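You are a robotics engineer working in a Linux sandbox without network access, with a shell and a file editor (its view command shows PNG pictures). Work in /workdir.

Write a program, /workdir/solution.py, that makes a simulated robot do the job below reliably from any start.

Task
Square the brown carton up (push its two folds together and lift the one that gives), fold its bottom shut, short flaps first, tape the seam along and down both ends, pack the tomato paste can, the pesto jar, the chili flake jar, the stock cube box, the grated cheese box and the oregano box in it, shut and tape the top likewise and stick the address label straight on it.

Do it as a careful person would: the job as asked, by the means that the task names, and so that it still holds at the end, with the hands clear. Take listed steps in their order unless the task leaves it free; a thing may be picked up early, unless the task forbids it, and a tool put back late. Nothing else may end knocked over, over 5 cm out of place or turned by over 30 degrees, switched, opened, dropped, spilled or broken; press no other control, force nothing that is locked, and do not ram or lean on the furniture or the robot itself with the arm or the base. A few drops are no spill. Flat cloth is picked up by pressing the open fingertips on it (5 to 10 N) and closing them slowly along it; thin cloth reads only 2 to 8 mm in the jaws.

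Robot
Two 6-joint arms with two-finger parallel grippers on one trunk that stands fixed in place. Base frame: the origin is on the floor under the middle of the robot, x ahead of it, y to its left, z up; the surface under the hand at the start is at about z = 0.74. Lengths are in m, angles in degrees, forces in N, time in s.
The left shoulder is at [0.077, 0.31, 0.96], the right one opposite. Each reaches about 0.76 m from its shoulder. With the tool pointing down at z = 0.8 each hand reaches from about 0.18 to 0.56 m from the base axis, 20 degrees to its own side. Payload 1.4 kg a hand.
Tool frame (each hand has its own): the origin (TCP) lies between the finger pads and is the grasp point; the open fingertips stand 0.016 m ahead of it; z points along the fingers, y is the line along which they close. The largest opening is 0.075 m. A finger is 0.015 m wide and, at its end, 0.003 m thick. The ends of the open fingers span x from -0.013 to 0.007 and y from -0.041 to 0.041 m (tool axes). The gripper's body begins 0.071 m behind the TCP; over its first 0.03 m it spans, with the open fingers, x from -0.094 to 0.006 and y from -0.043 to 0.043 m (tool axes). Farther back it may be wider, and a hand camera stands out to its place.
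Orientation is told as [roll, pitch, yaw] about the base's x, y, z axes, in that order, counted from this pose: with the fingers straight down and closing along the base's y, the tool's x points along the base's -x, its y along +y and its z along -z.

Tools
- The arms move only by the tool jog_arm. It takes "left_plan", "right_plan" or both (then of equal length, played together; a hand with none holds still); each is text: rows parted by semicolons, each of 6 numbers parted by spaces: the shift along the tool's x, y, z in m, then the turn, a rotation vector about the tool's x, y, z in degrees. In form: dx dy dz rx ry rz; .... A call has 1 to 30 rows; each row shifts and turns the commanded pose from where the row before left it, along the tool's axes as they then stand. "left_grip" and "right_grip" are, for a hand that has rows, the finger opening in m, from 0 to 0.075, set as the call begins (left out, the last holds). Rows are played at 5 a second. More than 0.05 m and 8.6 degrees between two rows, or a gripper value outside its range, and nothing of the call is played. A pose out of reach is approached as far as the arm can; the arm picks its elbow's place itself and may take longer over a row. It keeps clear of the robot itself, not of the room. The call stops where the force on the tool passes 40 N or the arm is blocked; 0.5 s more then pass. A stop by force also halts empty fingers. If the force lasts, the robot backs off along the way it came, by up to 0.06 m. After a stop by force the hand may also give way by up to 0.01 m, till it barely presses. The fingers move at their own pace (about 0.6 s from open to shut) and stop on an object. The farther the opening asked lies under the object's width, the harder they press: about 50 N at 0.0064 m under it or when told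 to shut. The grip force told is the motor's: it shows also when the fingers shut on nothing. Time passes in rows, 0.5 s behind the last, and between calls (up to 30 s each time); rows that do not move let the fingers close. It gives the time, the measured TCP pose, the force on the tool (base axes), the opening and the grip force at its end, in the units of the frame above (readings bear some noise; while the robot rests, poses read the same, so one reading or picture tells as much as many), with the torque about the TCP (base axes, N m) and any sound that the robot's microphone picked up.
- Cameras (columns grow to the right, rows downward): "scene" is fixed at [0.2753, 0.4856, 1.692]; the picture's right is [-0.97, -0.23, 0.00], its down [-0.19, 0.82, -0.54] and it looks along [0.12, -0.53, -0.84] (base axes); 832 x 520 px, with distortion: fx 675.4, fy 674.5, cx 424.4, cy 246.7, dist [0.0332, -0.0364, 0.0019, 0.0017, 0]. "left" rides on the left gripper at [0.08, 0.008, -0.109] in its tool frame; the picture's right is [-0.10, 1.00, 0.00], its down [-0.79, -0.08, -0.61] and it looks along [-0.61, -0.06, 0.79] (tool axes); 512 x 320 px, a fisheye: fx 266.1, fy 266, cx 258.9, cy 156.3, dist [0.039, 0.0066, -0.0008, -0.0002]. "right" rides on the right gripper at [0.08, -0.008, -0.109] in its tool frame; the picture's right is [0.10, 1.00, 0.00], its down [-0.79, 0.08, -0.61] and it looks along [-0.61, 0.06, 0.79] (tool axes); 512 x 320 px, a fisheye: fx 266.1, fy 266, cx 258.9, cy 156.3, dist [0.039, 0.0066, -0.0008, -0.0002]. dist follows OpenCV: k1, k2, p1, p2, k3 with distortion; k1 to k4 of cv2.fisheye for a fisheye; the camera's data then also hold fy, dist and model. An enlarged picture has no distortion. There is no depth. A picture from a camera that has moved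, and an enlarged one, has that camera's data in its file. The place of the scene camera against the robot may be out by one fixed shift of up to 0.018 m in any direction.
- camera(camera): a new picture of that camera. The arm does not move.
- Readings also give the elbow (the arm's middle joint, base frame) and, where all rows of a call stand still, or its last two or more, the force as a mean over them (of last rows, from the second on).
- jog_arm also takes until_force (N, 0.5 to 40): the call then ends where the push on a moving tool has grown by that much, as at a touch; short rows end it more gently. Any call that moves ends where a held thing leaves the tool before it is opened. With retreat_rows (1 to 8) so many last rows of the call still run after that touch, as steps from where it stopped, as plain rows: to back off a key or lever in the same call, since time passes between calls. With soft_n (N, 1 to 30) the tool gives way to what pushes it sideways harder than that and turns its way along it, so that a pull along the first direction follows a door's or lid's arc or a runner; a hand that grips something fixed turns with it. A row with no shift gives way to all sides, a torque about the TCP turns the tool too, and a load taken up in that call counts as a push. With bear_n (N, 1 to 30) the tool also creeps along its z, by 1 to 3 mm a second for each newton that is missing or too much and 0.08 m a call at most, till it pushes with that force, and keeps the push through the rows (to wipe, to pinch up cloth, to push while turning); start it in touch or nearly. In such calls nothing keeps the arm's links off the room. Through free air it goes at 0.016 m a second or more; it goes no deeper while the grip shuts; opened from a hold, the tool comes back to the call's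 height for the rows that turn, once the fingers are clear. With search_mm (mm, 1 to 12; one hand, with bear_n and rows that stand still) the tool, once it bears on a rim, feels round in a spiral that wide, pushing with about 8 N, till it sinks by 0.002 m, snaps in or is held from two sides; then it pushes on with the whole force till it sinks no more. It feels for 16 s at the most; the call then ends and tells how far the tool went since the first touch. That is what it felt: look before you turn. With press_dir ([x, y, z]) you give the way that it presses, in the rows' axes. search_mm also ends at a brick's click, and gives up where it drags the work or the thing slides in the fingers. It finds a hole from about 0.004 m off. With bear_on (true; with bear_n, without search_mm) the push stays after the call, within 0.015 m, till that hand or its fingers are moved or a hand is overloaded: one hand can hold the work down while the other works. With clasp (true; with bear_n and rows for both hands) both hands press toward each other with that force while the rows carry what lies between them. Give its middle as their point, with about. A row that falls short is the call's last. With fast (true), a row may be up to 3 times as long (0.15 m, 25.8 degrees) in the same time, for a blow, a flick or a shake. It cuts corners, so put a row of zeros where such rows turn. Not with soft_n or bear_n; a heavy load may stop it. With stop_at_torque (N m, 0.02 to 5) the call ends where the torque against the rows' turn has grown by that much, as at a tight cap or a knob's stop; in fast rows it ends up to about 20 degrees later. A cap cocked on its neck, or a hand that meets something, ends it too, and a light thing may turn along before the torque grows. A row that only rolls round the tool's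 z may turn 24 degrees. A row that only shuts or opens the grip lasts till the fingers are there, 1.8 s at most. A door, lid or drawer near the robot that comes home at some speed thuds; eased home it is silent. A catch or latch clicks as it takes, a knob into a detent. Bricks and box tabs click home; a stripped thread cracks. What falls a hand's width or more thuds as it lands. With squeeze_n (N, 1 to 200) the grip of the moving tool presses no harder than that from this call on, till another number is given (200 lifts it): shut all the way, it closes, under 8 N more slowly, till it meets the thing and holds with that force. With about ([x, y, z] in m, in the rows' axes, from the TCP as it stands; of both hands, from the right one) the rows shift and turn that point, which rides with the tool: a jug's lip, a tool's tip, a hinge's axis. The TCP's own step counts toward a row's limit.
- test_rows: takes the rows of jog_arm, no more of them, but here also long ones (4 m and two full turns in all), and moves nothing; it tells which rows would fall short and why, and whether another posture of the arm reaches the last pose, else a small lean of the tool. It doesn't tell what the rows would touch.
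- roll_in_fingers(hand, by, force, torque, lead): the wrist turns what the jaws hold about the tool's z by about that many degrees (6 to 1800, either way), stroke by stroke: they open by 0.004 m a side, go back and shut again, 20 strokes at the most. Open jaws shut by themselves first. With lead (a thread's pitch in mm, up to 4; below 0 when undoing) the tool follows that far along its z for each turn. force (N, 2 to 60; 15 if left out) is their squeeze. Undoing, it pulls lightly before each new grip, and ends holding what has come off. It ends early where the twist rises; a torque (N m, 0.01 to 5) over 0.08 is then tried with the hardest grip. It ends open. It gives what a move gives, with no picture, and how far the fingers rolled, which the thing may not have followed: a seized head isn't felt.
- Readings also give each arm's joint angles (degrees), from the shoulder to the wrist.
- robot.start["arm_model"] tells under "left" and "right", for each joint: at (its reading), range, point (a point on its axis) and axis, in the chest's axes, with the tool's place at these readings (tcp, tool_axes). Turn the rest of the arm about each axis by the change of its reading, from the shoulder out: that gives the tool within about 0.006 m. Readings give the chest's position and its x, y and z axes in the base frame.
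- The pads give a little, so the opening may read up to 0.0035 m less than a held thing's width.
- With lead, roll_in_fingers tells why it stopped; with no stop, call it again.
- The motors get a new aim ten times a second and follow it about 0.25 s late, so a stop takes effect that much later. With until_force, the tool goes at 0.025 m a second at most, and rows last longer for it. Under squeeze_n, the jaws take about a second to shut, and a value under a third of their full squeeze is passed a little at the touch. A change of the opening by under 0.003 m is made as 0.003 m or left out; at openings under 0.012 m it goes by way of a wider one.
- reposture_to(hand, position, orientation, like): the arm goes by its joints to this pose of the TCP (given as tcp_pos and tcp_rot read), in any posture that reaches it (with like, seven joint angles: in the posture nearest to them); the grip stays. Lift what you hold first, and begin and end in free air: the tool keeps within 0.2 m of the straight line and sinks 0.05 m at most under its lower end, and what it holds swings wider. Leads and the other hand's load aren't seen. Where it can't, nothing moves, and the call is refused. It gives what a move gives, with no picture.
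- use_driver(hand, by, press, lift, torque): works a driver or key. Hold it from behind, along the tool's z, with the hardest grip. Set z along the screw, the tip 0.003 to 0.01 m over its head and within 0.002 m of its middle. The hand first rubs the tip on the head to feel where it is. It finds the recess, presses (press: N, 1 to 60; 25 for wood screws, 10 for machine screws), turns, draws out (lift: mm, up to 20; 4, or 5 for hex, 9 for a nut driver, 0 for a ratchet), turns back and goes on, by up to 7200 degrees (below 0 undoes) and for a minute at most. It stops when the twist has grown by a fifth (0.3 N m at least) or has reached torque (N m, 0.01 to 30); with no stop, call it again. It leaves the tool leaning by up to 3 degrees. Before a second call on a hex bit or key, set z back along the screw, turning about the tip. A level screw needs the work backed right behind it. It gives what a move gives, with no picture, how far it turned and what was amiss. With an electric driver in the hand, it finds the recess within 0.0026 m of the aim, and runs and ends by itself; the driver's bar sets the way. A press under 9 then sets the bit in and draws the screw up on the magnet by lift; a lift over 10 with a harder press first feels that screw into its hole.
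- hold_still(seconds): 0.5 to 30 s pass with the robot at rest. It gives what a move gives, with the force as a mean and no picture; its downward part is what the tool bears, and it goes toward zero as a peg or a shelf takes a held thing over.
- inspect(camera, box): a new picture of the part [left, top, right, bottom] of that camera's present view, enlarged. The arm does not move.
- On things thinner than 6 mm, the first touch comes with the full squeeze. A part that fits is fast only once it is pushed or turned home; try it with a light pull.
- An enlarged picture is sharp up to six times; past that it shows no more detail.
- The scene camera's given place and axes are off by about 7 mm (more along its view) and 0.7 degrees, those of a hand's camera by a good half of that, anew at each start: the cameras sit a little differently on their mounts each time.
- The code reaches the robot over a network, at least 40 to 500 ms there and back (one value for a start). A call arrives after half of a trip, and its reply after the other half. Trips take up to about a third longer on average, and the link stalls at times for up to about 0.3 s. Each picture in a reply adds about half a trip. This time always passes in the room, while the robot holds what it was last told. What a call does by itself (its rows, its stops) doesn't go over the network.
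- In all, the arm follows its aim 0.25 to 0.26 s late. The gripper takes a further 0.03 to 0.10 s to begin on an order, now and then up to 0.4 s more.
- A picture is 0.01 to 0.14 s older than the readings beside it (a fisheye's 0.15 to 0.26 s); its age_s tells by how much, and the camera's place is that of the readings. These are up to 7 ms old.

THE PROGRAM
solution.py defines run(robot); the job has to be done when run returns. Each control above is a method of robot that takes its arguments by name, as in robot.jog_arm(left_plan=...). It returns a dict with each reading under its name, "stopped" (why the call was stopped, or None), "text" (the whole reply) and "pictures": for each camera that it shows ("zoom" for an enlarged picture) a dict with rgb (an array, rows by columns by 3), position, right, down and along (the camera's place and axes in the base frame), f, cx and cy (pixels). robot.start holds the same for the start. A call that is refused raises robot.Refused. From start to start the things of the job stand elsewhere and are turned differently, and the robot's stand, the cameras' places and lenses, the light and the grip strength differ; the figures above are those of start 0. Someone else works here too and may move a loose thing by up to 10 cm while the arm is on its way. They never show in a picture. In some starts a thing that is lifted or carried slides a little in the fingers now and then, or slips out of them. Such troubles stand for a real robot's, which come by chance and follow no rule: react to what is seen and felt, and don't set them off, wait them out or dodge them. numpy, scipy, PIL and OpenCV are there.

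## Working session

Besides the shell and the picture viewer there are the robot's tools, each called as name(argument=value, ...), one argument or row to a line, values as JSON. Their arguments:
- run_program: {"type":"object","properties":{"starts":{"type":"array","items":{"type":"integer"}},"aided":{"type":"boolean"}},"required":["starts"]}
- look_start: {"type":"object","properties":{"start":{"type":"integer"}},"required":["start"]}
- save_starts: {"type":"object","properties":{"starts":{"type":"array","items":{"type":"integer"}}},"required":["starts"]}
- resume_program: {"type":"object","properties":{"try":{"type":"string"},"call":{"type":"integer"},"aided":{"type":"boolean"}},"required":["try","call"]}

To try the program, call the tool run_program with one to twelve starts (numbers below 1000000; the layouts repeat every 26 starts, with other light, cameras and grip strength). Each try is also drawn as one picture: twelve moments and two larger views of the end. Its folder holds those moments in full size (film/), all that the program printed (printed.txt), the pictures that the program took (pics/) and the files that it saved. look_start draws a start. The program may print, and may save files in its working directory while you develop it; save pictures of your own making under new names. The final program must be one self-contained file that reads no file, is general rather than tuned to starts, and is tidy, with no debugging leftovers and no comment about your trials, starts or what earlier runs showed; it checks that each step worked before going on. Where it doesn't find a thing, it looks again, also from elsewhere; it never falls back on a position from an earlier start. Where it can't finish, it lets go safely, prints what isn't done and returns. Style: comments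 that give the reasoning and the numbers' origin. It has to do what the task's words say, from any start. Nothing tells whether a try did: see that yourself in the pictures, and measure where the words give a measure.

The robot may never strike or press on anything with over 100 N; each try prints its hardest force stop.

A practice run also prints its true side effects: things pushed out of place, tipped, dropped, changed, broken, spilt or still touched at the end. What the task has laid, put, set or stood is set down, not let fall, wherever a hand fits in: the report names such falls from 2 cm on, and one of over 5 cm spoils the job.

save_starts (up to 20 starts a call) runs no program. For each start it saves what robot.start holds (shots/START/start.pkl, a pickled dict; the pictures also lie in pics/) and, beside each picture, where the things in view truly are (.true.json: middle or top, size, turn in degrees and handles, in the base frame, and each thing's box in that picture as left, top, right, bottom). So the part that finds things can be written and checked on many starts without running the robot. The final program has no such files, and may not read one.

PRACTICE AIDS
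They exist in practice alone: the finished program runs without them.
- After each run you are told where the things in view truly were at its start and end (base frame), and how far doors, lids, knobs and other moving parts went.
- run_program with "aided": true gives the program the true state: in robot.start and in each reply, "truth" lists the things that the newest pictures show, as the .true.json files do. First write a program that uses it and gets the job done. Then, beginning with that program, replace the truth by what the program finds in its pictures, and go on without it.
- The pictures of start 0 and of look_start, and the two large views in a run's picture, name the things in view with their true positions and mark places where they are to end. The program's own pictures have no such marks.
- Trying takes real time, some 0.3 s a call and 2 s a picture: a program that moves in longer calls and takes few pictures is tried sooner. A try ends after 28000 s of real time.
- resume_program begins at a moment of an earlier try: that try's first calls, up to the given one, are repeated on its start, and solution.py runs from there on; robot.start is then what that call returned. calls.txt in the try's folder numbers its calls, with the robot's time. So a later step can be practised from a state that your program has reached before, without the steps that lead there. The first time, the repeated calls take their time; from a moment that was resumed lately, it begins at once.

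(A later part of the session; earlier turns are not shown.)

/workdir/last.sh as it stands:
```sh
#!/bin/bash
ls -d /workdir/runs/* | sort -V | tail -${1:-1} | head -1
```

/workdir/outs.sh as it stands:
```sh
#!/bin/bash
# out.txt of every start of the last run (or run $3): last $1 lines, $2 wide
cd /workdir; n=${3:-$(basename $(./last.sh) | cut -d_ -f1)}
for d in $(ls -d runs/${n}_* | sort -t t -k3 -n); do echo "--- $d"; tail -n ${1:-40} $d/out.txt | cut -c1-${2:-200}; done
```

run_program(
  starts=[7,12],
  aided=true,
)

```text
start 7: the program ran to its end; ended at 1108 s after 513 calls; force stops 0; side effects: parcel stock was dropped, not set down; stock cube box was let fall 19 cm into its place; picture: runs/094_start7/film.png
truly, at the start (base frame, m): brown carton middle [0.451, -0.115, 0.742], turned -85.0 degrees; tomato paste can middle [0.545, 0.136, 0.78], turned 83.0 degrees; brown carton inside top [0.407, -0.119, 0.828], turned -85.0 degrees; pesto jar middle [0.447, 0.14, 0.782], turned 88.0 degrees; chili flake jar middle [0.349, 0.143, 0.784], turned 93.0 degrees; stock cube box middle [0.548, 0.236, 0.764], turned 87.0 degrees; grated cheese box middle [0.45, 0.24, 0.778], turned 92.0 degrees; oregano box middle [0.352, 0.243, 0.774], turned 86.0 degrees; address label middle [0.608, -0.493, 0.815], turned -89.0 degrees; brown carton front bottom flap middle [0.357, -0.123, 0.742], turned to 0.0 degrees (shut 90.0, open 0.0); brown carton left bottom flap middle [0.358, -0.088, 0.749], turned to 0.0 degrees (shut 90.0, open 0.0); brown carton back bottom flap middle [0.373, -0.293, 0.752], turned to 0.0 degrees (shut 90.0, open 0.0); brown carton left wall middle [0.448, -0.08, 0.749], turned to 2.0 degrees (shut 90.0, open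 0.0); brown carton back wall middle [0.467, -0.284, 0.752], turned to 178.0 degrees (shut 90.0, open 0.0); brown carton left top flap middle [0.537, -0.072, 0.749], turned to 0.0 degrees (shut 90.0, open 0.0); brown carton front top flap middle [0.544, -0.106, 0.742], turned to 0.0 degrees (shut 90.0, open 0.0)
truly, at the end (base frame, m): brown carton middle [0.41, -0.033, 0.793], turned -90.0 degrees; tomato paste can middle [0.545, 0.136, 0.78], turned 83.0 degrees; brown carton inside top [0.323, -0.032, 0.748], turned -90.0 degrees; pesto jar middle [0.447, 0.14, 0.782], turned 88.0 degrees; chili flake jar middle [0.349, 0.143, 0.784], turned 93.0 degrees; stock cube box middle [0.315, -0.056, 0.767], turned 162.0 degrees; grated cheese box middle [0.45, 0.24, 0.778], turned 92.0 degrees; oregano box middle [0.352, 0.243, 0.774], turned 86.0 degrees; address label middle [0.608, -0.493, 0.815], turned -89.0 degrees; brown carton right top flap middle [0.322, -0.156, 0.883], turned to 1.1 degrees (shut 90.0, open 0.0); brown carton left top flap middle [0.323, 0.087, 0.883], turned to -0.8 degrees (shut 90.0, open 0.0); brown carton back top flap middle [0.236, -0.038, 0.886], turned to 0.7 degrees (shut 90.0, open 0.0); brown carton right wall middle [0.322, -0.157, 0.793], turned to 87.7 degrees (shut 90.0, open 0.0); brown carton front top flap middle [0.409, -0.033, 0.887], turned to 0.3 degrees (shut 90.0, open 0.0); brown carton left wall middle [0.323, 0.086, 0.793], turned to 87.7 degrees (shut 90.0, open 0.0); goods board middle [0.448, 0.19, 0.744], turned 88.0 degrees
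truly, parts that move: brown carton front bottom flap turns from 90 (shut) to 0 (open) degrees: 0 at the start, 0 to 90.3 on the way, 90 at the end; brown carton left bottom flap turns from 90 (shut) to 0 (open) degrees: 0 at the start, -0.5 to 146.8 on the way, 89.7 at the end; brown carton back bottom flap turns from 90 (shut) to 0 (open) degrees: 0 at the start, 0 to 90.3 on the way, 89.7 at the end; brown carton left wall turns from 90 (shut) to 0 (open) degrees: 2 at the start, 2 to 135 on the way, 87.7 at the end; brown carton back wall turns from 90 (shut) to 0 (open) degrees: 178 at the start, 45 to 178 on the way, 92.3 at the end; brown carton left top flap turns from 90 (shut) to 0 (open) degrees: 0 at the start, -0.8 to 0.3 on the way, -0.8 at the end; brown carton front top flap turns from 90 (shut) to 0 (open) degrees: 0 at the start, 0 to 1.1 on the way, 0.3 at the end; brown carton back top flap turns from 90 (shut) to 0 (open) degrees: 0 at the start, 0 to 0.8 on the way, 0.7 at the end

start 12: the program ran to its end; ended at 1061 s after 435 calls; force stops 0; side effects: parcel cheese was dropped, not set down; grated cheese box was let fall 20 cm into its place; picture: runs/094_start12/film.png
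truly, at the start (base frame, m): brown carton middle [0.463, 0.03, 0.742], turned -65.0 degrees; tomato paste can middle [0.362, 0.371, 0.78], turned -94.0 degrees; brown carton inside top [0.422, 0.011, 0.828], turned -65.0 degrees; pesto jar middle [0.46, 0.373, 0.782], turned -89.0 degrees; chili flake jar middle [0.558, 0.374, 0.784], turned -84.0 degrees; stock cube box middle [0.364, 0.271, 0.764], turned -90.0 degrees; grated cheese box middle [0.462, 0.273, 0.778], turned -85.0 degrees; oregano box middle [0.56, 0.274, 0.774], turned -91.0 degrees; address label middle [0.554, -0.37, 0.815], turned -80.0 degrees; brown carton left bottom flap middle [0.366, 0.024, 0.749], turned to 0.0 degrees (shut 90.0, open 0.0); brown carton front bottom flap middle [0.377, -0.01, 0.742], turned to 0.0 degrees (shut 90.0, open 0.0); brown carton back bottom flap middle [0.448, -0.164, 0.752], turned to 0.0 degrees (shut 90.0, open 0.0); brown carton left wall middle [0.448, 0.062, 0.749], turned to 2.0 degrees (shut 90.0, open 0.0); brown carton back wall middle [0.534, -0.125, 0.752], turned to 178.0 degrees (shut 90.0, open 0.0); goods board middle [0.461, 0.323, 0.744], turned -89.0 degrees; brown carton left top flap middle [0.53, 0.099, 0.749], turned to 0.0 degrees (shut 90.0, open 0.0)
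truly, at the end (base frame, m): brown carton middle [0.431, 0.058, 0.793], turned -91.0 degrees; tomato paste can middle [0.362, 0.371, 0.78], turned -94.0 degrees; brown carton inside top [0.344, 0.06, 0.748], turned -91.0 degrees; pesto jar middle [0.46, 0.373, 0.782], turned -89.0 degrees; chili flake jar middle [0.558, 0.374, 0.784], turned -84.0 degrees; stock cube box middle [0.377, -0.011, 0.763], turned -81.0 degrees; grated cheese box middle [0.3, 0.047, 0.768], turned -71.0 degrees; oregano box middle [0.56, 0.275, 0.774], turned -91.0 degrees; address label middle [0.554, -0.37, 0.815], turned -80.0 degrees; brown carton right top flap middle [0.341, -0.062, 0.883], turned to 0.7 degrees (shut 90.0, open 0.0); brown carton left top flap middle [0.346, 0.182, 0.883], turned to -1.5 degrees (shut 90.0, open 0.0); brown carton front top flap middle [0.431, 0.058, 0.887], turned to 0.1 degrees (shut 90.0, open 0.0); brown carton back top flap middle [0.256, 0.061, 0.886], turned to -1.4 degrees (shut 90.0, open 0.0); brown carton right wall middle [0.341, -0.062, 0.793], turned to 89.4 degrees (shut 90.0, open 0.0); brown carton left wall middle [0.347, 0.181, 0.793], turned to 89.4 degrees (shut 90.0, open 0.0); brown carton back wall middle [0.257, 0.06, 0.792], turned to 90.6 degrees (shut 90.0, open 0.0)
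truly, parts that move: brown carton left bottom flap turns from 90 (shut) to 0 (open) degrees: 0 at the start, -1.2 to 147.2 on the way, 89.7 at the end; brown carton front bottom flap turns from 90 (shut) to 0 (open) degrees: 0 at the start, 0 to 90.3 on the way, 90 at the end; brown carton back bottom flap turns from 90 (shut) to 0 (open) degrees: 0 at the start, 0 to 90.3 on the way, 89.8 at the end; brown carton left wall turns from 90 (shut) to 0 (open) degrees: 2 at the start, 2 to 135 on the way, 89.4 at the end; brown carton back wall turns from 90 (shut) to 0 (open) degrees: 178 at the start, 45 to 178 on the way, 90.6 at the end; brown carton left top flap turns from 90 (shut) to 0 (open) degrees: 0 at the start, -1.5 to 1.5 on the way, -1.5 at the end; brown carton right bottom flap turns from 90 (shut) to 0 (open) degrees: -0 at the start, -0 to 147.9 on the way, 89.7 at the end; brown carton front top flap turns from 90 (shut) to 0 (open) degrees: 0 at the start, 0 to 0.8 on the way, 0.1 at the end
```

```bash
cd /workdir && ./outs.sh 200 200 | grep -v "pinch\|floor\|felt\|gave\|close look"
```

```text
--- runs/094_start7
[edge 80][instruction 72][tape 68][label 57 e-4,0][gun 39 e-3,0][chili 48 e0,4][grated 64 e1,3][pesto 48 e-2,1][stock 40 e-1,1][tomato 39 e-3,2][oregano 72 e1,4][goods 39 e-1,1]== 0 find the things: c
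52 opening (0.458,-0.199,5.01) 0.35
52 slide (0.499,-0.21,0) 0.925
64 LOOK 89,89 k0 497,-210,0 sh1 -1,-1,1,0/0,0,-1,-0 | true k0 498,-210,1 sh2 0,0,0,0/0,0,-1,-0 t0
64 opening (0.497,-0.21,0.381) 0.35
83 LOOK 78,7 k0 514,-201,-0 sh93 -3,1,4,-0/0,-0,1,1 | true k0 514,-200,0 sh93 -3,0,0,-0/0,0,1,1 t0
== 1 open the carton: call 83 t 174 cpu 15
83 tip_over (0.514,-0.201,-0.207) 0.996
83 tumble (0.514,-0.201,-0.207) (0.419,-0.06,0) 0.996
113 LOOK 77,29 k1 414,-68,0 sh94 0,1,-2,-1/3,-2,1,1 | true k1 414,-63,1 sh92 0,0,0,-0/3,0,1,1 t0
== 2 stand it bottom up: call 113 t 245 cpu 26
113 fold (0.414,-0.0676,0.399) 0.526
133 LOOK 81,84 k1 415,-68,1 sh91 2,2,-1,-1/2,2,0,-2 | true k1 415,-68,0 sh91 0,89,0,88/2,2,0,0 t0
133 fold (0.415,-0.0678,0.854) 0.522
154 LOOK 83,86 k1 395,-83,-8 sh87 2,3,-3,0/4,4,-2,-2 | true k1 395,-84,-8 sh89 0,89,0,89/4,4,-2,0 t0
154 fold (0.395,-0.0825,-8.08) 0.448
175 LOOK 89,81 k1 396,-82,-8 sh87 2,88,-2,88/3,4,0,-2 | true k1 396,-84,-8 sh89 0,89,0,89/3,4,0,0 t0
== 4 fold the short bottom flaps: call 175 t 429 cpu 96
175 fold (0.396,-0.082,-7.94) 0.22
175 slide (0.459,-0.12,36) 0.688
186 LOOK 73,39 k1 469,-115,32 sh85 -1,88,0,88/2,3,1,-0 | true k1 467,-114,32 sh88 0,89,0,88/1,3,1,-0 t0
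186 fold (0.469,-0.115,32.2) 0.558
206 LOOK 71,55 k1 472,-109,31 sh89 57,88,53,88/1,2,0,-0 | true k1 472,-111,33 sh88 53,90,53,89/1,-0,0,-0 t0
== 5 fold the long bottom flaps: call 206 t 495 cpu 105
[tape 77][tape 74]227 tape (0.472,-0.109,31.3) 1
<292 snap>303 LOOK 67,55 k1 474,-114,32 sh90 90,90,90,90/1,3,2,0 | true k1 473,-114,33 sh88 90,90,90,90/1,-0,2,0 t0
== 6 tape the bottom: call 303 t 668 cpu 117
303 tip_over (0.474,-0.114,32.3) 1.8
303 tumble (0.474,-0.114,32.3) (0.519,-0.12,18) 1.8
316 LOOK 72,59 k2 528,-123,14 sh88 90,90,90,90/1,1,2,2 | true k2 527,-121,15 sh88 90,90,90,90/1,-0,2,-0 t0
== 7 lay it on its back: call 316 t 694 cpu 119
316 tip_over (0.528,-0.123,14.3) 0.675
316 tumble (0.528,-0.123,14.3) (0.319,-0.042,0) 0.675
346 LOOK 46,33 k3 320,-36,-4 sh91 90,90,90,90/-5,1,1,1 | true k3 323,-44,-0 sh88 90,90,90,90/1,0,1,1 t0
349 LOOK 49,28 k3 321,-45,0 sh87 90,90,90,90/-3,-0,5,1 | true k3 323,-44,-0 sh88 90,90,90,90/1,0,1,1 t0
352 LOOK 48,23 k3 323,-46,-0 sh87 90,90,90,90/-1,-0,3,2 | true k3 323,-44,-0 sh88 90,90,90,90/1,0,1,1 t0
== 8 stand it on its bottom: call 352 t 784 cpu 138
[chili 40 e0,2][grated 64 e2,0][pesto 58 e0,1][stock 48 e-1,-1][tomato 39 e-2,-1][oregano 72 e2,0]358 pack_next (0.323,-0.0456,-0.197) 2
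[glance stock 37 d0,4]369 over 0.488 (-12.1,-62,-716)
<370 thud>372 LOOK 60 k3 323,-44,-0 sh88 90,90,90,90/-1,-3,2,-1 | true k3 323,-44,-0 sh88 90,90,90,90/1,0,1,1 t0
Backing off: the stock cube box has left the fingers
391 LOOK 48 k3 321,-34,2 sh87 90,90,90,90/-2,-2,4,1 | true k3 323,-36,-0 sh88 90,90,90,90/-2,-1,1,1 t0
394 LOOK 50 k3 325,-36,-0 sh85 90,90,90,90/-2,-7,-1,1 | true k3 323,-36,-0 sh88 90,90,90,90/-2,-1,1,1 t0
397 LOOK 51 k3 325,-35,-1 sh86 90,90,90,90/-3,-6,-0,1 | true k3 323,-35,-0 sh88 90,90,90,90/0,-1,1,1 t0
[chili 44 e1,2][grated 13 e159,93][grated 13 e159,93][grated 42 e1,-1][pesto 57 e-1,1][stock 14 e38,305][stock 14 e38,305][stock 14 e38,305][stock 14 e38,305]Backing off: the stock cube box is not to 
425 LOOK 42 k3 315,-39,-3 sh87 90,90,90,90/-8,-9,2,0 | true k3 323,-35,-0 sh88 90,90,90,90/0,-1,1,1 t0
428 LOOK 50 k3 325,-35,-0 sh85 90,90,90,90/-2,-7,-1,1 | true k3 323,-35,-0 sh88 90,90,90,90/0,-1,1,1 t0
431 LOOK 51 k3 325,-35,-0 sh86 90,90,90,90/-1,-5,-1,1 | true k3 323,-35,-0 sh88 90,90,90,90/0,-1,1,1 t0
[chili 43 e1,2][grated 13 e162,93][grated 13 e162,93][grated 11 e-96,3][grated 11 e-92,3]Backing off: the grated cheese box is not to be seen
455 LOOK 62 k3 324,-35,-0 sh86 90,90,90,90/-1,-7,0,-0 | true k3 323,-35,-0 sh88 90,90,90,90/0,-1,1,1 t0
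[chili 45 e1,0][grated 12 e162,93][grated 12 e-100,5][grated 12 e-100,5][grated 44 e0,1][pesto 54 e-1,1][stock 19 e39,303][stock 19 e39,303][stock 20 e41,301][stock 20 e41,301]Backing off: the stock c
488 LOOK 54 k3 321,-34,1 sh87 90,90,90,90/-3,-6,0,1 | true k3 323,-35,-0 sh88 90,90,90,90/0,-1,1,1 t0
491 LOOK 51 k3 325,-36,1 sh87 90,90,90,90/-1,-8,1,3 | true k3 323,-35,-0 sh88 90,90,90,90/0,-1,1,1 t0
494 LOOK 49 k3 324,-36,-0 sh85 90,90,90,90/-0,-7,-0,2 | true k3 323,-35,-0 sh88 90,90,90,90/0,-1,1,1 t0
[chili 41 e1,2][grated 14 e160,93][grated 13 e160,93][grated 39 e2,1][pesto 58 e-1,1][stock 15 e39,303][stock 16 e39,303][stock 17 e37,303][stock 19 e39,303]Backing off: the stock cube box is not to b
GAVE UP pack the stock cube box
--- runs/094_start12
[edge 84][instruction 68][tape 71][label 58 e-1,0][gun 43 e-1,0][chili 55 e-1,3][grated 57 e1,2][pesto 62 e-1,2][stock 62 e1,2][tomato 36 e2,3][oregano 55 e1,5][goods 30 e2,1]== 0 find the things: cal
51 opening (0.499,-0.0465,25) 0.35
51 slide (0.502,-0.06,0) 0.551
63 LOOK 86,86 k0 513,-63,0 sh2 -0,-0,0,-1/-0,-2,-1,-1 | true k0 512,-63,1 sh2 0,0,0,0/-0,-2,-1,-1 t0
63 opening (0.513,-0.0632,0.37) 0.327
86 LOOK 77,21 k0 527,-53,0 sh93 -1,-0,-0,1/1,-0,-0,3 | true k0 528,-52,-0 sh93 -1,0,0,0/1,0,-0,3 t0
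== 1 open the carton: call 86 t 198 cpu 16
86 tip_over (0.527,-0.0525,0.194) 0.909
86 tumble (0.527,-0.0525,0.194) (0.422,-0.06,0) 0.909
116 LOOK 71,30 k1 419,-61,1 sh93 3,1,-3,-0/4,-1,0,-4 | true k1 418,-59,1 sh92 0,1,0,0/4,-1,0,0 t0
== 2 stand it bottom up: call 116 t 272 cpu 20
116 fold (0.419,-0.0613,0.618) 0.452
136 LOOK 85,66 k1 418,-61,1 sh92 3,88,-3,88/3,0,0,-3 | true k1 419,-62,1 sh92 0,89,0,90/3,0,0,-3 t0
== 4 fold the short bottom flaps: call 136 t 339 cpu 45
136 fold (0.418,-0.0611,1.3) -0.15
136 slide (0.442,-0.12,36) 0.788
147 LOOK 65,28 k1 448,-120,36 sh90 1,88,1,88/1,1,2,-3 | true k1 445,-122,34 sh91 0,89,0,90/0,1,2,-3 t0
147 fold (0.448,-0.12,36.1) 0.709
167 LOOK 80,56 k1 451,-119,36 sh89 53,88,53,88/-1,1,1,-2 | true k1 448,-120,36 sh90 53,89,53,90/-1,1,1,-2 t0
== 5 fold the long bottom flaps: call 167 t 412 cpu 56
[tape 72]171 tape (0.451,-0.119,36.2) 1
<236 snap>247 LOOK 81,68 k1 453,-122,37 sh89 90,90,90,90/-0,1,1,-0 | true k1 450,-123,36 sh89 90,90,90,90/-0,1,1,-0 t0
== 6 tape the bottom: call 247 t 572 cpu 65
247 tip_over (0.453,-0.122,36.7) 1.49
247 tumble (0.453,-0.122,36.7) (0.522,-0.12,24) 1.49
259 LOOK 85,49 k2 535,-135,22 sh89 90,90,90,90/1,1,-1,1 | true k2 534,-136,22 sh89 90,90,90,90/0,0,-1,0 t0
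== 7 lay it on its back: call 259 t 601 cpu 67
259 tip_over (0.535,-0.135,21.9) 0.55
259 tumble (0.535,-0.135,21.9) (0.342,0.06,0) 0.55
289 LOOK 84,52 k3 350,57,0 sh90 90,90,90,90/-1,-2,1,-0 | true k3 347,57,-0 sh89 90,90,90,90/0,1,1,1 t0
== 8 stand it on its bottom: call 289 t 695 cpu 91
[chili 56 e0,4][grated 62 e1,2][pesto 69 e0,3][stock 72 e2,3][tomato 46 e0,1][oregano 64 e-1,3]295 pack_next (0.35,0.0565,0.318) 2
[glance stock 37 d0,-2]305 over 0.718 (-3.35,0.207,317)
[glance stock 62 d1,1]== 9 pack the stock cube box: call 315 t 767 cpu 104
315 pack_next (0.35,0.0565,0.318) 2
[glance grate 65 d0,2]Backing off: the fingers did not close on the grated cheese box
336 LOOK 78 k3 348,57,-0 sh89 90,90,90,90/-2,-1,3,3 | true k3 348,57,-0 sh89 90,90,90,90/0,1,1,1 t0
[chili 57 e0,2][grated 64 e1,0][pesto 71 e0,1][tomato 36 e1,1][oregano 61 e0,2]342 pack_next (0.348,0.0566,-0.0454) 2
[glance grate 63 d0,0]352 over 0.568 (-3.29,-6.04,354)
<353 thud>355 LOOK 87 k3 347,58,-0 sh89 90,90,90,90/-1,0,3,3 | true k3 346,58,-0 sh89 90,90,90,90/0,1,1,1 t0
Backing off: the grated cheese box has left the fingers
373 LOOK 85 k3 346,60,-1 sh89 90,90,90,90/-0,-4,-2,3 | true k3 344,59,-1 sh89 90,90,90,90/0,-2,-1,1 t0
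[chili 57 e-2,3][grated 19 e312,439][grated 19 e312,439][grated 19 e312,439][grated 15 e300,441]Backing off: the grated cheese box is not to be seen
397 LOOK 78 k3 344,59,-1 sh89 90,90,90,90/-2,-4,-0,4 | true k3 344,59,-1 sh89 90,90,90,90/0,-2,-1,1 t0
[chili 59 e0,3][grated 19 e312,439][grated 19 e312,439][grated 19 e312,439][grated 15 e300,441]Backing off: the grated cheese box is not to be seen
421 LOOK 83 k3 346,59,-1 sh89 90,90,90,90/-1,-5,-2,4 | true k3 344,59,-1 sh89 90,90,90,90/0,-2,-1,1 t0
[chili 60 e0,3][grated 19 e314,439][grated 18 e312,439][grated 18 e312,439][grated 14 e302,443]Backing off: the grated cheese box is not to be seen
GAVE UP pack the grated cheese box
```

```bash
cd /workdir && cat src/fit.py | sed -n 1,89p && sed -n '/^class View/,$p' src/cam.py | grep -n "def \|\"\"\"" ; sed -n '/^def place_roughly/,/^def fit_carton/p' src/see.py; sed -n '/^def kept/,$p' dev.py
```

```text
def card_edge(view, pixels, normals, reach):
    """How much each place along the normals looks like brown card ending in front of something pale."""
    s = np.arange(-reach - 6, reach + 6.01, 0.5)
    places = pixels[:, None] + s[None, :, None] * normals[:, None]
    colour = np.log(view.sample(places, view.smooth) + 8)
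    warm = colour[..., 0] - colour[..., 2]          # card reads 0.8 to 1.0, the table 0.2 to 0.35
    blue = np.exp(colour[..., 2])
    rise = (blue[:, 14:-10] - blue[:, 10:-14]) / blue[:, 16:-8]
    score = np.clip(rise, 0, 1) * (warm[:, :-24] > 0.58) * (warm[:, 18:-6] < 0.55)
    return score * view.visible(places[:, 12:-12])


def any_edge(view, pixels, normals, reach):
    """How sharply the colour changes at each place along the normals."""
    places = pixels[:, None] + np.arange(-reach - 1, reach + 1.01, 0.5)[None, :, None] * normals[:, None]
    colour = np.log(view.sample(places, view.smooth) + 8)
    return np.tanh(1.5 * np.linalg.norm(colour[:, 4:] - colour[:, :-4], axis=2)) * view.visible(places[:, 2:-2])


def fit_outline(views, model, x0, sigma, reaches=(40, 12, 5, 3), edge=card_edge, lines=outline, extra=None, start=None):
    """Fit parameters x so that a model's outline lies on the edges seen.

    model(x) gives the boxes and a camera pose for each view; sigma is how far x may lie from x0;
    extra(x) gives further misfits, in units of their errors.
    Returns x, its covariance and, per view, the share of outline points that found an edge.
    """
    x0, sigma = np.asarray(x0, float), np.asarray(sigma, float)
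    x, rng = x0 if start is None else start, np.random.default_rng(0)
    for reach in reaches:
        boxes, cameras = model(x)
        seen = [lines(v, c, boxes) for v, c in zip(views, cameras)]
        if sum(len(s[0]) for s in seen) < 12:
            return x, np.diag(sigma ** 2), [0.0] * len(views)
        columns = []
        for step in np.diag(sigma * 0.01):
            moved, cameras = model(x + step)
            columns.append(np.concatenate([((v.project(placed(moved, o, p), c) - px) * n).sum(1)
                                           for v, c, (o, p, px, n) in zip(views, cameras, seen)]) * 100)
        J = np.column_stack(columns)
        score = np.vstack([edge(v, s[2], s[3], reach) for v, s in zip(views, seen) if len(s[0])])
        here = (x - x0) / sigma
        if reach > 15:
            x = x + sigma * vote(J, score, here, rng)
            continue
        offset, strength = peaks(score)
        found = strength > 0.12
        move, prior, pull = np.zeros(len(x)), np.eye(len(x)), -here
        if extra:
            misfit = extra(x)
            K = np.column_stack([(extra(x + step) - misfit) * 100 for step in np.diag(sigma * 0.01)])
            prior, pull = prior + K.T @ K, pull - K.T @ misfit
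        for scale in (reach / 2, reach / 4, max(reach / 8, 0.5)):
            weight = found / (1 + ((offset - J @ move) / scale) ** 2) ** 2
            # Neighbouring points share their errors, so each counts as if it were good to 2 pixels only.
            H = J.T @ (J * weight[:, None]) / 4 + prior
            move = np.linalg.solve(H, J.T @ (weight * offset) / 4 + pull)
        x = x + sigma * move
    good = found & (np.abs(offset - J @ move) < 1.5)
    parts = np.split(good, np.cumsum([len(s[0]) for s in seen])[:-1])
    return x, np.linalg.inv(H) * np.outer(sigma, sigma), [p.sum() / max(len(p), 1) for p in parts]


def peaks(score):
    """Place (pixels from the middle) and height of each row's best edge, nearer ones preferred."""
    middle = (score.shape[1] - 1) / 2
    i = np.argmax(score * (1 - 0.4 * np.abs(np.arange(score.shape[1]) - middle) / middle), 1)
    window = np.clip(i[:, None] + np.arange(-3, 4), 0, score.shape[1] - 1)
    near = np.take_along_axis(score, window, 1)
    top = near.max(1)
    weight = np.maximum(near - 0.5 * top[:, None], 0) + 1e-9
    return ((window * weight).sum(1) / weight.sum(1) - middle) / 2, top


def vote(J, score, here, rng):
    """Coarse search: the step (in sigmas) that lays most outline points near an edge."""
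    rows = np.arange(len(score))[::max(1, len(score) // 250)]
    middle = (score.shape[1] - 1) // 2
    hit = (score[rows] > 0.12).astype(np.float32)
    tries = rng.normal(size=(3000, J.shape[1])) - here
    for width, spread in ((14, 0.35), (8, 0.15), (4, 0.06), (2, 0.0)):
        soft = cv2.blur(cv2.dilate(hit, np.ones((1, 2 * width + 1))), (2 * width + 1, 1))
        soft[:, [0, -1]] = 0
        place = np.clip(np.rint(2 * tries @ J[rows].T).astype(int) + middle, 0, 2 * middle)
        merit = soft[np.arange(len(rows)), place].mean(1) - 0.003 * ((tries + here) ** 2).sum(1)
        best = tries[np.argsort(-merit)[:20]]
        tries = np.vstack([best, np.repeat(best, 60, 0) + spread * rng.normal(size=(1200, J.shape[1]))])
    return best[0]
2:    """One picture with its camera model; T is the camera's pose (right, down, along) in the base frame."""
4:    def __init__(self, pic):
16:    def _distort(self, xy):
26:    def _bend(self, angle):
31:    def project(self, points, T=None):
41:    def rays(self, pixels, T=None):
56:    def on_plane(self, pixels, height):
60:    def inside(self, pixels, border=0):
64:    def sample(self, pixels, image=None):
68:    def hide(self, balls):
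69:        """Mark the pixels that these balls (the robot) may cover."""
76:    def visible(self, pixels):
def place_roughly(views, carton):
    """The place within 0.12 m at which most of the carton's edges lie on brown in all views."""
    home = carton.at((0, 0, 0))
    points = np.vstack([apply(F, half * vec(a, 0, b) * 0.93) for F, half in home.panels for a in (-1, 0, 1) for b in (-1, 1)])
    brown = [cv2.blur(np.where(v.hidden, 0.7, warmth(v.smooth) > 0.58).astype(np.float32), (5, 5)) - 0.7 for v in views]
    rng, scale = np.random.default_rng(0), vec(0.05, 0.05, 10)
    tries = rng.normal(size=(1500, 3))
    for spread in (0.3, 0.12, 0.05, 0.0):
        places = carton.place + scale * tries
        world = points @ Rotation.from_euler('z', places[:, 2:], degrees=True).as_matrix().transpose(0, 2, 1)
        world += places[:, None] * (1, 1, 0)
        merit = sum(v.sample(v.project(world), b).mean(1) for v, b in zip(views, brown)) - 0.003 * (tries ** 2).sum(1)
        best = tries[np.argsort(-merit)[:12]]
        tries = np.vstack([best, np.repeat(best, 40, 0) + spread * rng.normal(size=(480, 3))])
    return carton.at(carton.place + scale * best[0])


def fit_carton(views, guess, give=3.0, flap_give=6.0):
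def kept(run,n):
    f=glob.glob('/workdir/runs/%s*/views_%04d_*.pkl'%(run,n))[0]; vs,T=pickle.load(open(f,'rb')); out=[]
    for a in vs:
        V=View.__new__(View); V.__dict__.update(a); V.smooth=cv2.GaussianBlur(V.rgb.astype(np.float32),(0,0),0.7); out.append(V)
    return out,T
```

```bash
cd /workdir && wc -l src/*.py && cat src/job.py
```

```text
    97 src/body.py
   295 src/bot.py
    81 src/cam.py
    71 src/find.py
    89 src/fit.py
   117 src/flaps.py
   188 src/job.py
   182 src/kin.py
    80 src/label.py
    65 src/main.py
   206 src/pack.py
   111 src/plan.py
   194 src/see.py
   153 src/shape.py
   170 src/square.py
    82 src/survey.py
   190 src/tape.py
   190 src/turn.py
  2561 total


TRUNK = [box((0.02, 0, 0.83), (0.25, 0.8, 0.05)), box((0.0, 0, 1.3), (0.06, 0.06, 0.9))]     # shelf and mast
TABLE_TOP = box((0.6, 0, TABLE - 0.02), (0.9, 2.0, 0.04))
BOARD_TOP = TABLE + 0.009           # of the two wooden boards that the goods and the tape gun lie on
AMPLE = 0.55                        # a merit with which a step is carried out as the carton stands


def rate(step, floor=-np.inf):
    """Let a step plan, and return its least merit (1 is ample, under 0 fails).

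    A step is a generator: it yields merits while it plans, then None, and then moves the arms.
    """
    worst = 2.0
    for merit in step:
        if merit is None or min(worst, merit) <= floor:
            return worst if merit is None else min(worst, merit)
        worst = min(worst, merit)
    return worst


def perform(step):
    for _ in step:
        pass


def best_of(steps, count=14):
    """Of (label, step) in the order of liking, the first with ample merit or else the best: merit, label, step."""
    best = (0.0, None, None)
    for label, step in itertools.islice(steps, count):
        merit = rate(step, best[0] + 0.05 * bool(best[0]))
        if merit > best[0] + 0.05 * bool(best[0]):
            best = (merit, label, step)
        if merit > AMPLE:
            break
    return best


def area(low, high, height):
    return np.array([(x, y, height) for x in np.linspace(low[0], high[0], 8) for y in np.linspace(low[1], high[1], 8)])


def wall_at(y):
    """The room's wall at the table's right end."""
    return box((0.5, y - 0.1, 1.1), (1.6, 0.2, 1.0))


class Job:
    """What is known of the table, and the ways to look at it."""

    def __init__(self, robot):
        self.bot = Bot(robot)
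        self.arms = self.bot.arms
        self.carton = self.gun = self.gun_home = self.label = self.label_skew = self.table_edge = None
        self.packed = {}            # name: pose in the carton
        self.goods_seen = False     # whether nothing has gone amiss since the last look at the goods
        # Solids of all else around.  Till they are found, keep over 0.1 m and short of the instruction card.
        self.things = {'clutter': box((0.6, 0, TABLE + 0.05), (0.9, 2.0, 0.1)), 'card': box((0.82, 0, 0.95), (0.4, 1.2, 0.4)),
                       'wall': wall_at(-0.66)}

    def around(self, *but):
        """All that the arms must keep clear of, except the carton and the things named."""
        return TRUNK + [TABLE_TOP] + self.others(*but)

    def others(self, *but):
        return [solid for name, solid in self.things.items() if name not in but]

    def everything(self):
        return self.around() + (self.carton.panels if self.carton else [])

    def travel(self, goals, grips=None, rest=0):
        self.bot.travel(goals, self.everything(), grips, rest=rest)

    def park(self, *hands):
        self.travel({h: parked(h) for h in hands})

    def withdraw(self):
        """Out of whatever the hands have run into: ease off, draw back along the fingers and upward, and park."""
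        for hand, arm in self.arms.items():
            for back in (0.0, 0.015, 0.025, 0.04):
                # Fingers that are shut on a flap would drag the carton along.
                grip = {hand: 0.02} if arm.load is None and arm.grip == 0 and arm.gap > 0.0015 else None
                try:
                    self.bot.move({hand: [eased(arm.goal, back * unit(Z - 1.2 * arm.goal.T[:3, 2]))]}, grip, step=0.01, rest=2)
                except Trouble:
                    continue
        self.park(*HANDS)

    def room(self, carton, frames=None):
        """Merit of the carton's place, or of its poses on a way: 15 mm from other things is ample."""
        edges = np.vstack([apply(F, half * (a, 0, b)) for F, half in carton.panels for a in np.linspace(-1, 1, 9) for b in (-1, 0, 1)])
        balls = np.column_stack([apply(inv(carton.T), edges), np.full(len(edges), BOARD / 2)])
        return min(clearance(carried(balls, T), self.others() + [SHELF]) for T in frames or [carton.T]) / 0.015

    def footing(self, carton):
        """Merit of its stand on the table.  A corner may overhang, the more the broader the carton stands."""
        walls = np.vstack([apply(F, half * CORNERS) for F, half in carton.panels[::3]])
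        return (walls[:, 0].min() - self.table_edge + (0.005, 0.025, 0.005, 0.05)[carton.turns]) / 0.015

    def look(self, hand, points, count=1, direction=-Z, distance=0.3, earlier=()):
        """Pictures from `count` places that between them show the points, above all those not yet well seen."""
        arm, views = self.arms[hand], []
        for _ in range(count):
            wanted = np.ones(len(points))
            for view in [*earlier, *views]:
                near = np.linalg.norm(points - view.T[:3, 3], axis=1) < 1.4 * distance
                wanted *= np.where(near & view.visible(view.project(points)), 0.3, 1)
            aside = 0.3 * rot(Z, 137 * (len(earlier) + len(views))) @ X * bool(earlier or views)
            self.travel({hand: vantage(arm, points, wanted, unit(direction) + aside, distance, self.everything(),
                                       self.arms[OTHER[hand]].balls())}, {hand: OPEN}, rest=2)
            views.append(self.bot.picture(hand))
        return views

    def seek(self, hand, name, views, parts, low, high, angles=(0,), taken=(), enough=0.3, cell=0.003):
        """Find a thing in the views; if it is not clearly there, look from elsewhere and add to them."""
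        for more in (0, 1, 1, 2):
            if more:
                views += self.look(hand, area(low, high, parts[0][0][0][2, 3]), more, earlier=views)
            score, T = find(views, parts, low, high, angles, taken, cell)
            trace('found', self, name, score, T)  #D
            if score > enough:
                return T
        raise Trouble('the %s is not to be seen' % name)

    def look_at_carton(self, *guesses, give=3.0):
        """See how the carton stands, from both sides; returns the number of the guess that fits best."""
        guesses, views = guesses or [self.carton], []
        obstacles = self.around() + [panel for guess in guesses for panel in guess.panels]
        points, fits = np.vstack([guess.corners for guess in guesses]), None
        for ahead, distance, enough in ((0.35, 0.38, 0.6), (0.9, 0.44, 0.55), (0.0, 0.32, 0.45)):
            goals, avoid = {}, np.array([(*guesses[0].middle[:2], z, 0.01) for z in (0.95, 1.0, 1.05, 1.1, 1.15)])
            for hand, arm in self.arms.items():
                goals[hand] = vantage(arm, points, np.ones(len(points)), (ahead, -0.8 * SIDE[hand], -1), distance, obstacles, avoid)
                avoid = np.vstack([avoid, arm.balls(goals[hand], OPEN)])
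            self.bot.travel(goals, obstacles, {h: OPEN for h in HANDS}, rest=2)
            views += [self.bot.picture(hand) for hand in HANDS]
            fits = [fit_carton(views, guess, give) for guess in guesses]
            share, carton = max(fits, key=first)
            trace('carton', self, fits, views)  #D
            if share > enough:
                self.carton = carton
                return [fit[0] for fit in fits].index(share)
        raise Trouble('the carton does not stand in any way that was foreseen')

    def places(self, liked, turns=0):
        """The carton at places that have room for it, the nearest to one of the liked ones first."""
        grid = np.array(list(itertools.product(np.arange(self.table_edge + 0.05, 0.61, 0.02), np.arange(-0.24, 0.13, 0.03), range(-24, 43, 6))))
        scale = vec(1, 0.7, 0.003)
        cost = cdist(grid * scale, np.array(liked) * scale).min(1) + 0.15 * np.linalg.norm((grid - self.carton.place) * scale, axis=1)
        offered = np.zeros((0, 3))
        for place in grid[np.argsort(cost)]:
            # Near neighbours of a place that did not do are skipped, or the search would get nowhere.
            if cdist([place * scale], offered).min(initial=1) > 0.012 + 0.002 * len(offered):
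                carton = max((self.carton.at(place + y * Y, turns) for y in (0, 0.012, -0.012)), key=lambda c: min(self.room(c), 1))
                if self.footing(carton) > AMPLE and self.room(carton) > AMPLE:
                    offered = np.vstack([offered, place * scale])
                    yield carton

    def expect(self, step, *outcomes):
        """Carry out a planned step, and then see which of the outcomes it had."""
        try:
            perform(step)
            self.carton = outcomes[0]
        except Trouble as trouble:
            print('Backing off:', trouble)
            self.withdraw()
        self.look_at_carton(*outcomes)

    def do(self, step, liked, *arguments):
        """Carry out a step.  If the arms cannot where the carton stands, slide it first to where they can."""
        def by_way_of(there):
            yield from itertools.takewhile(lambda merit: merit is not None, step(self, there, *arguments))
            yield from slide(self, self.carton, there)

        for moves in range(4):
            plan = step(self, self.carton, *arguments)
            here = rate(plan, 0.0)
            trace('note', self, step.__name__, self.carton.place, here)  #D
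            if here > (AMPLE if moves == 0 else 0.25) or moves == 3:
                break
            merit, there, move = best_of((carton, by_way_of(carton)) for carton in self.places(liked))
            if there is None or merit < here + 0.15 and here > 0:
                break
            trace('note', self, 'slide', there.place, merit)  #D
            self.expect(move, there, self.carton)
        if here <= 0:
            raise Trouble('the arms find no way to do it')
        perform(plan)
```

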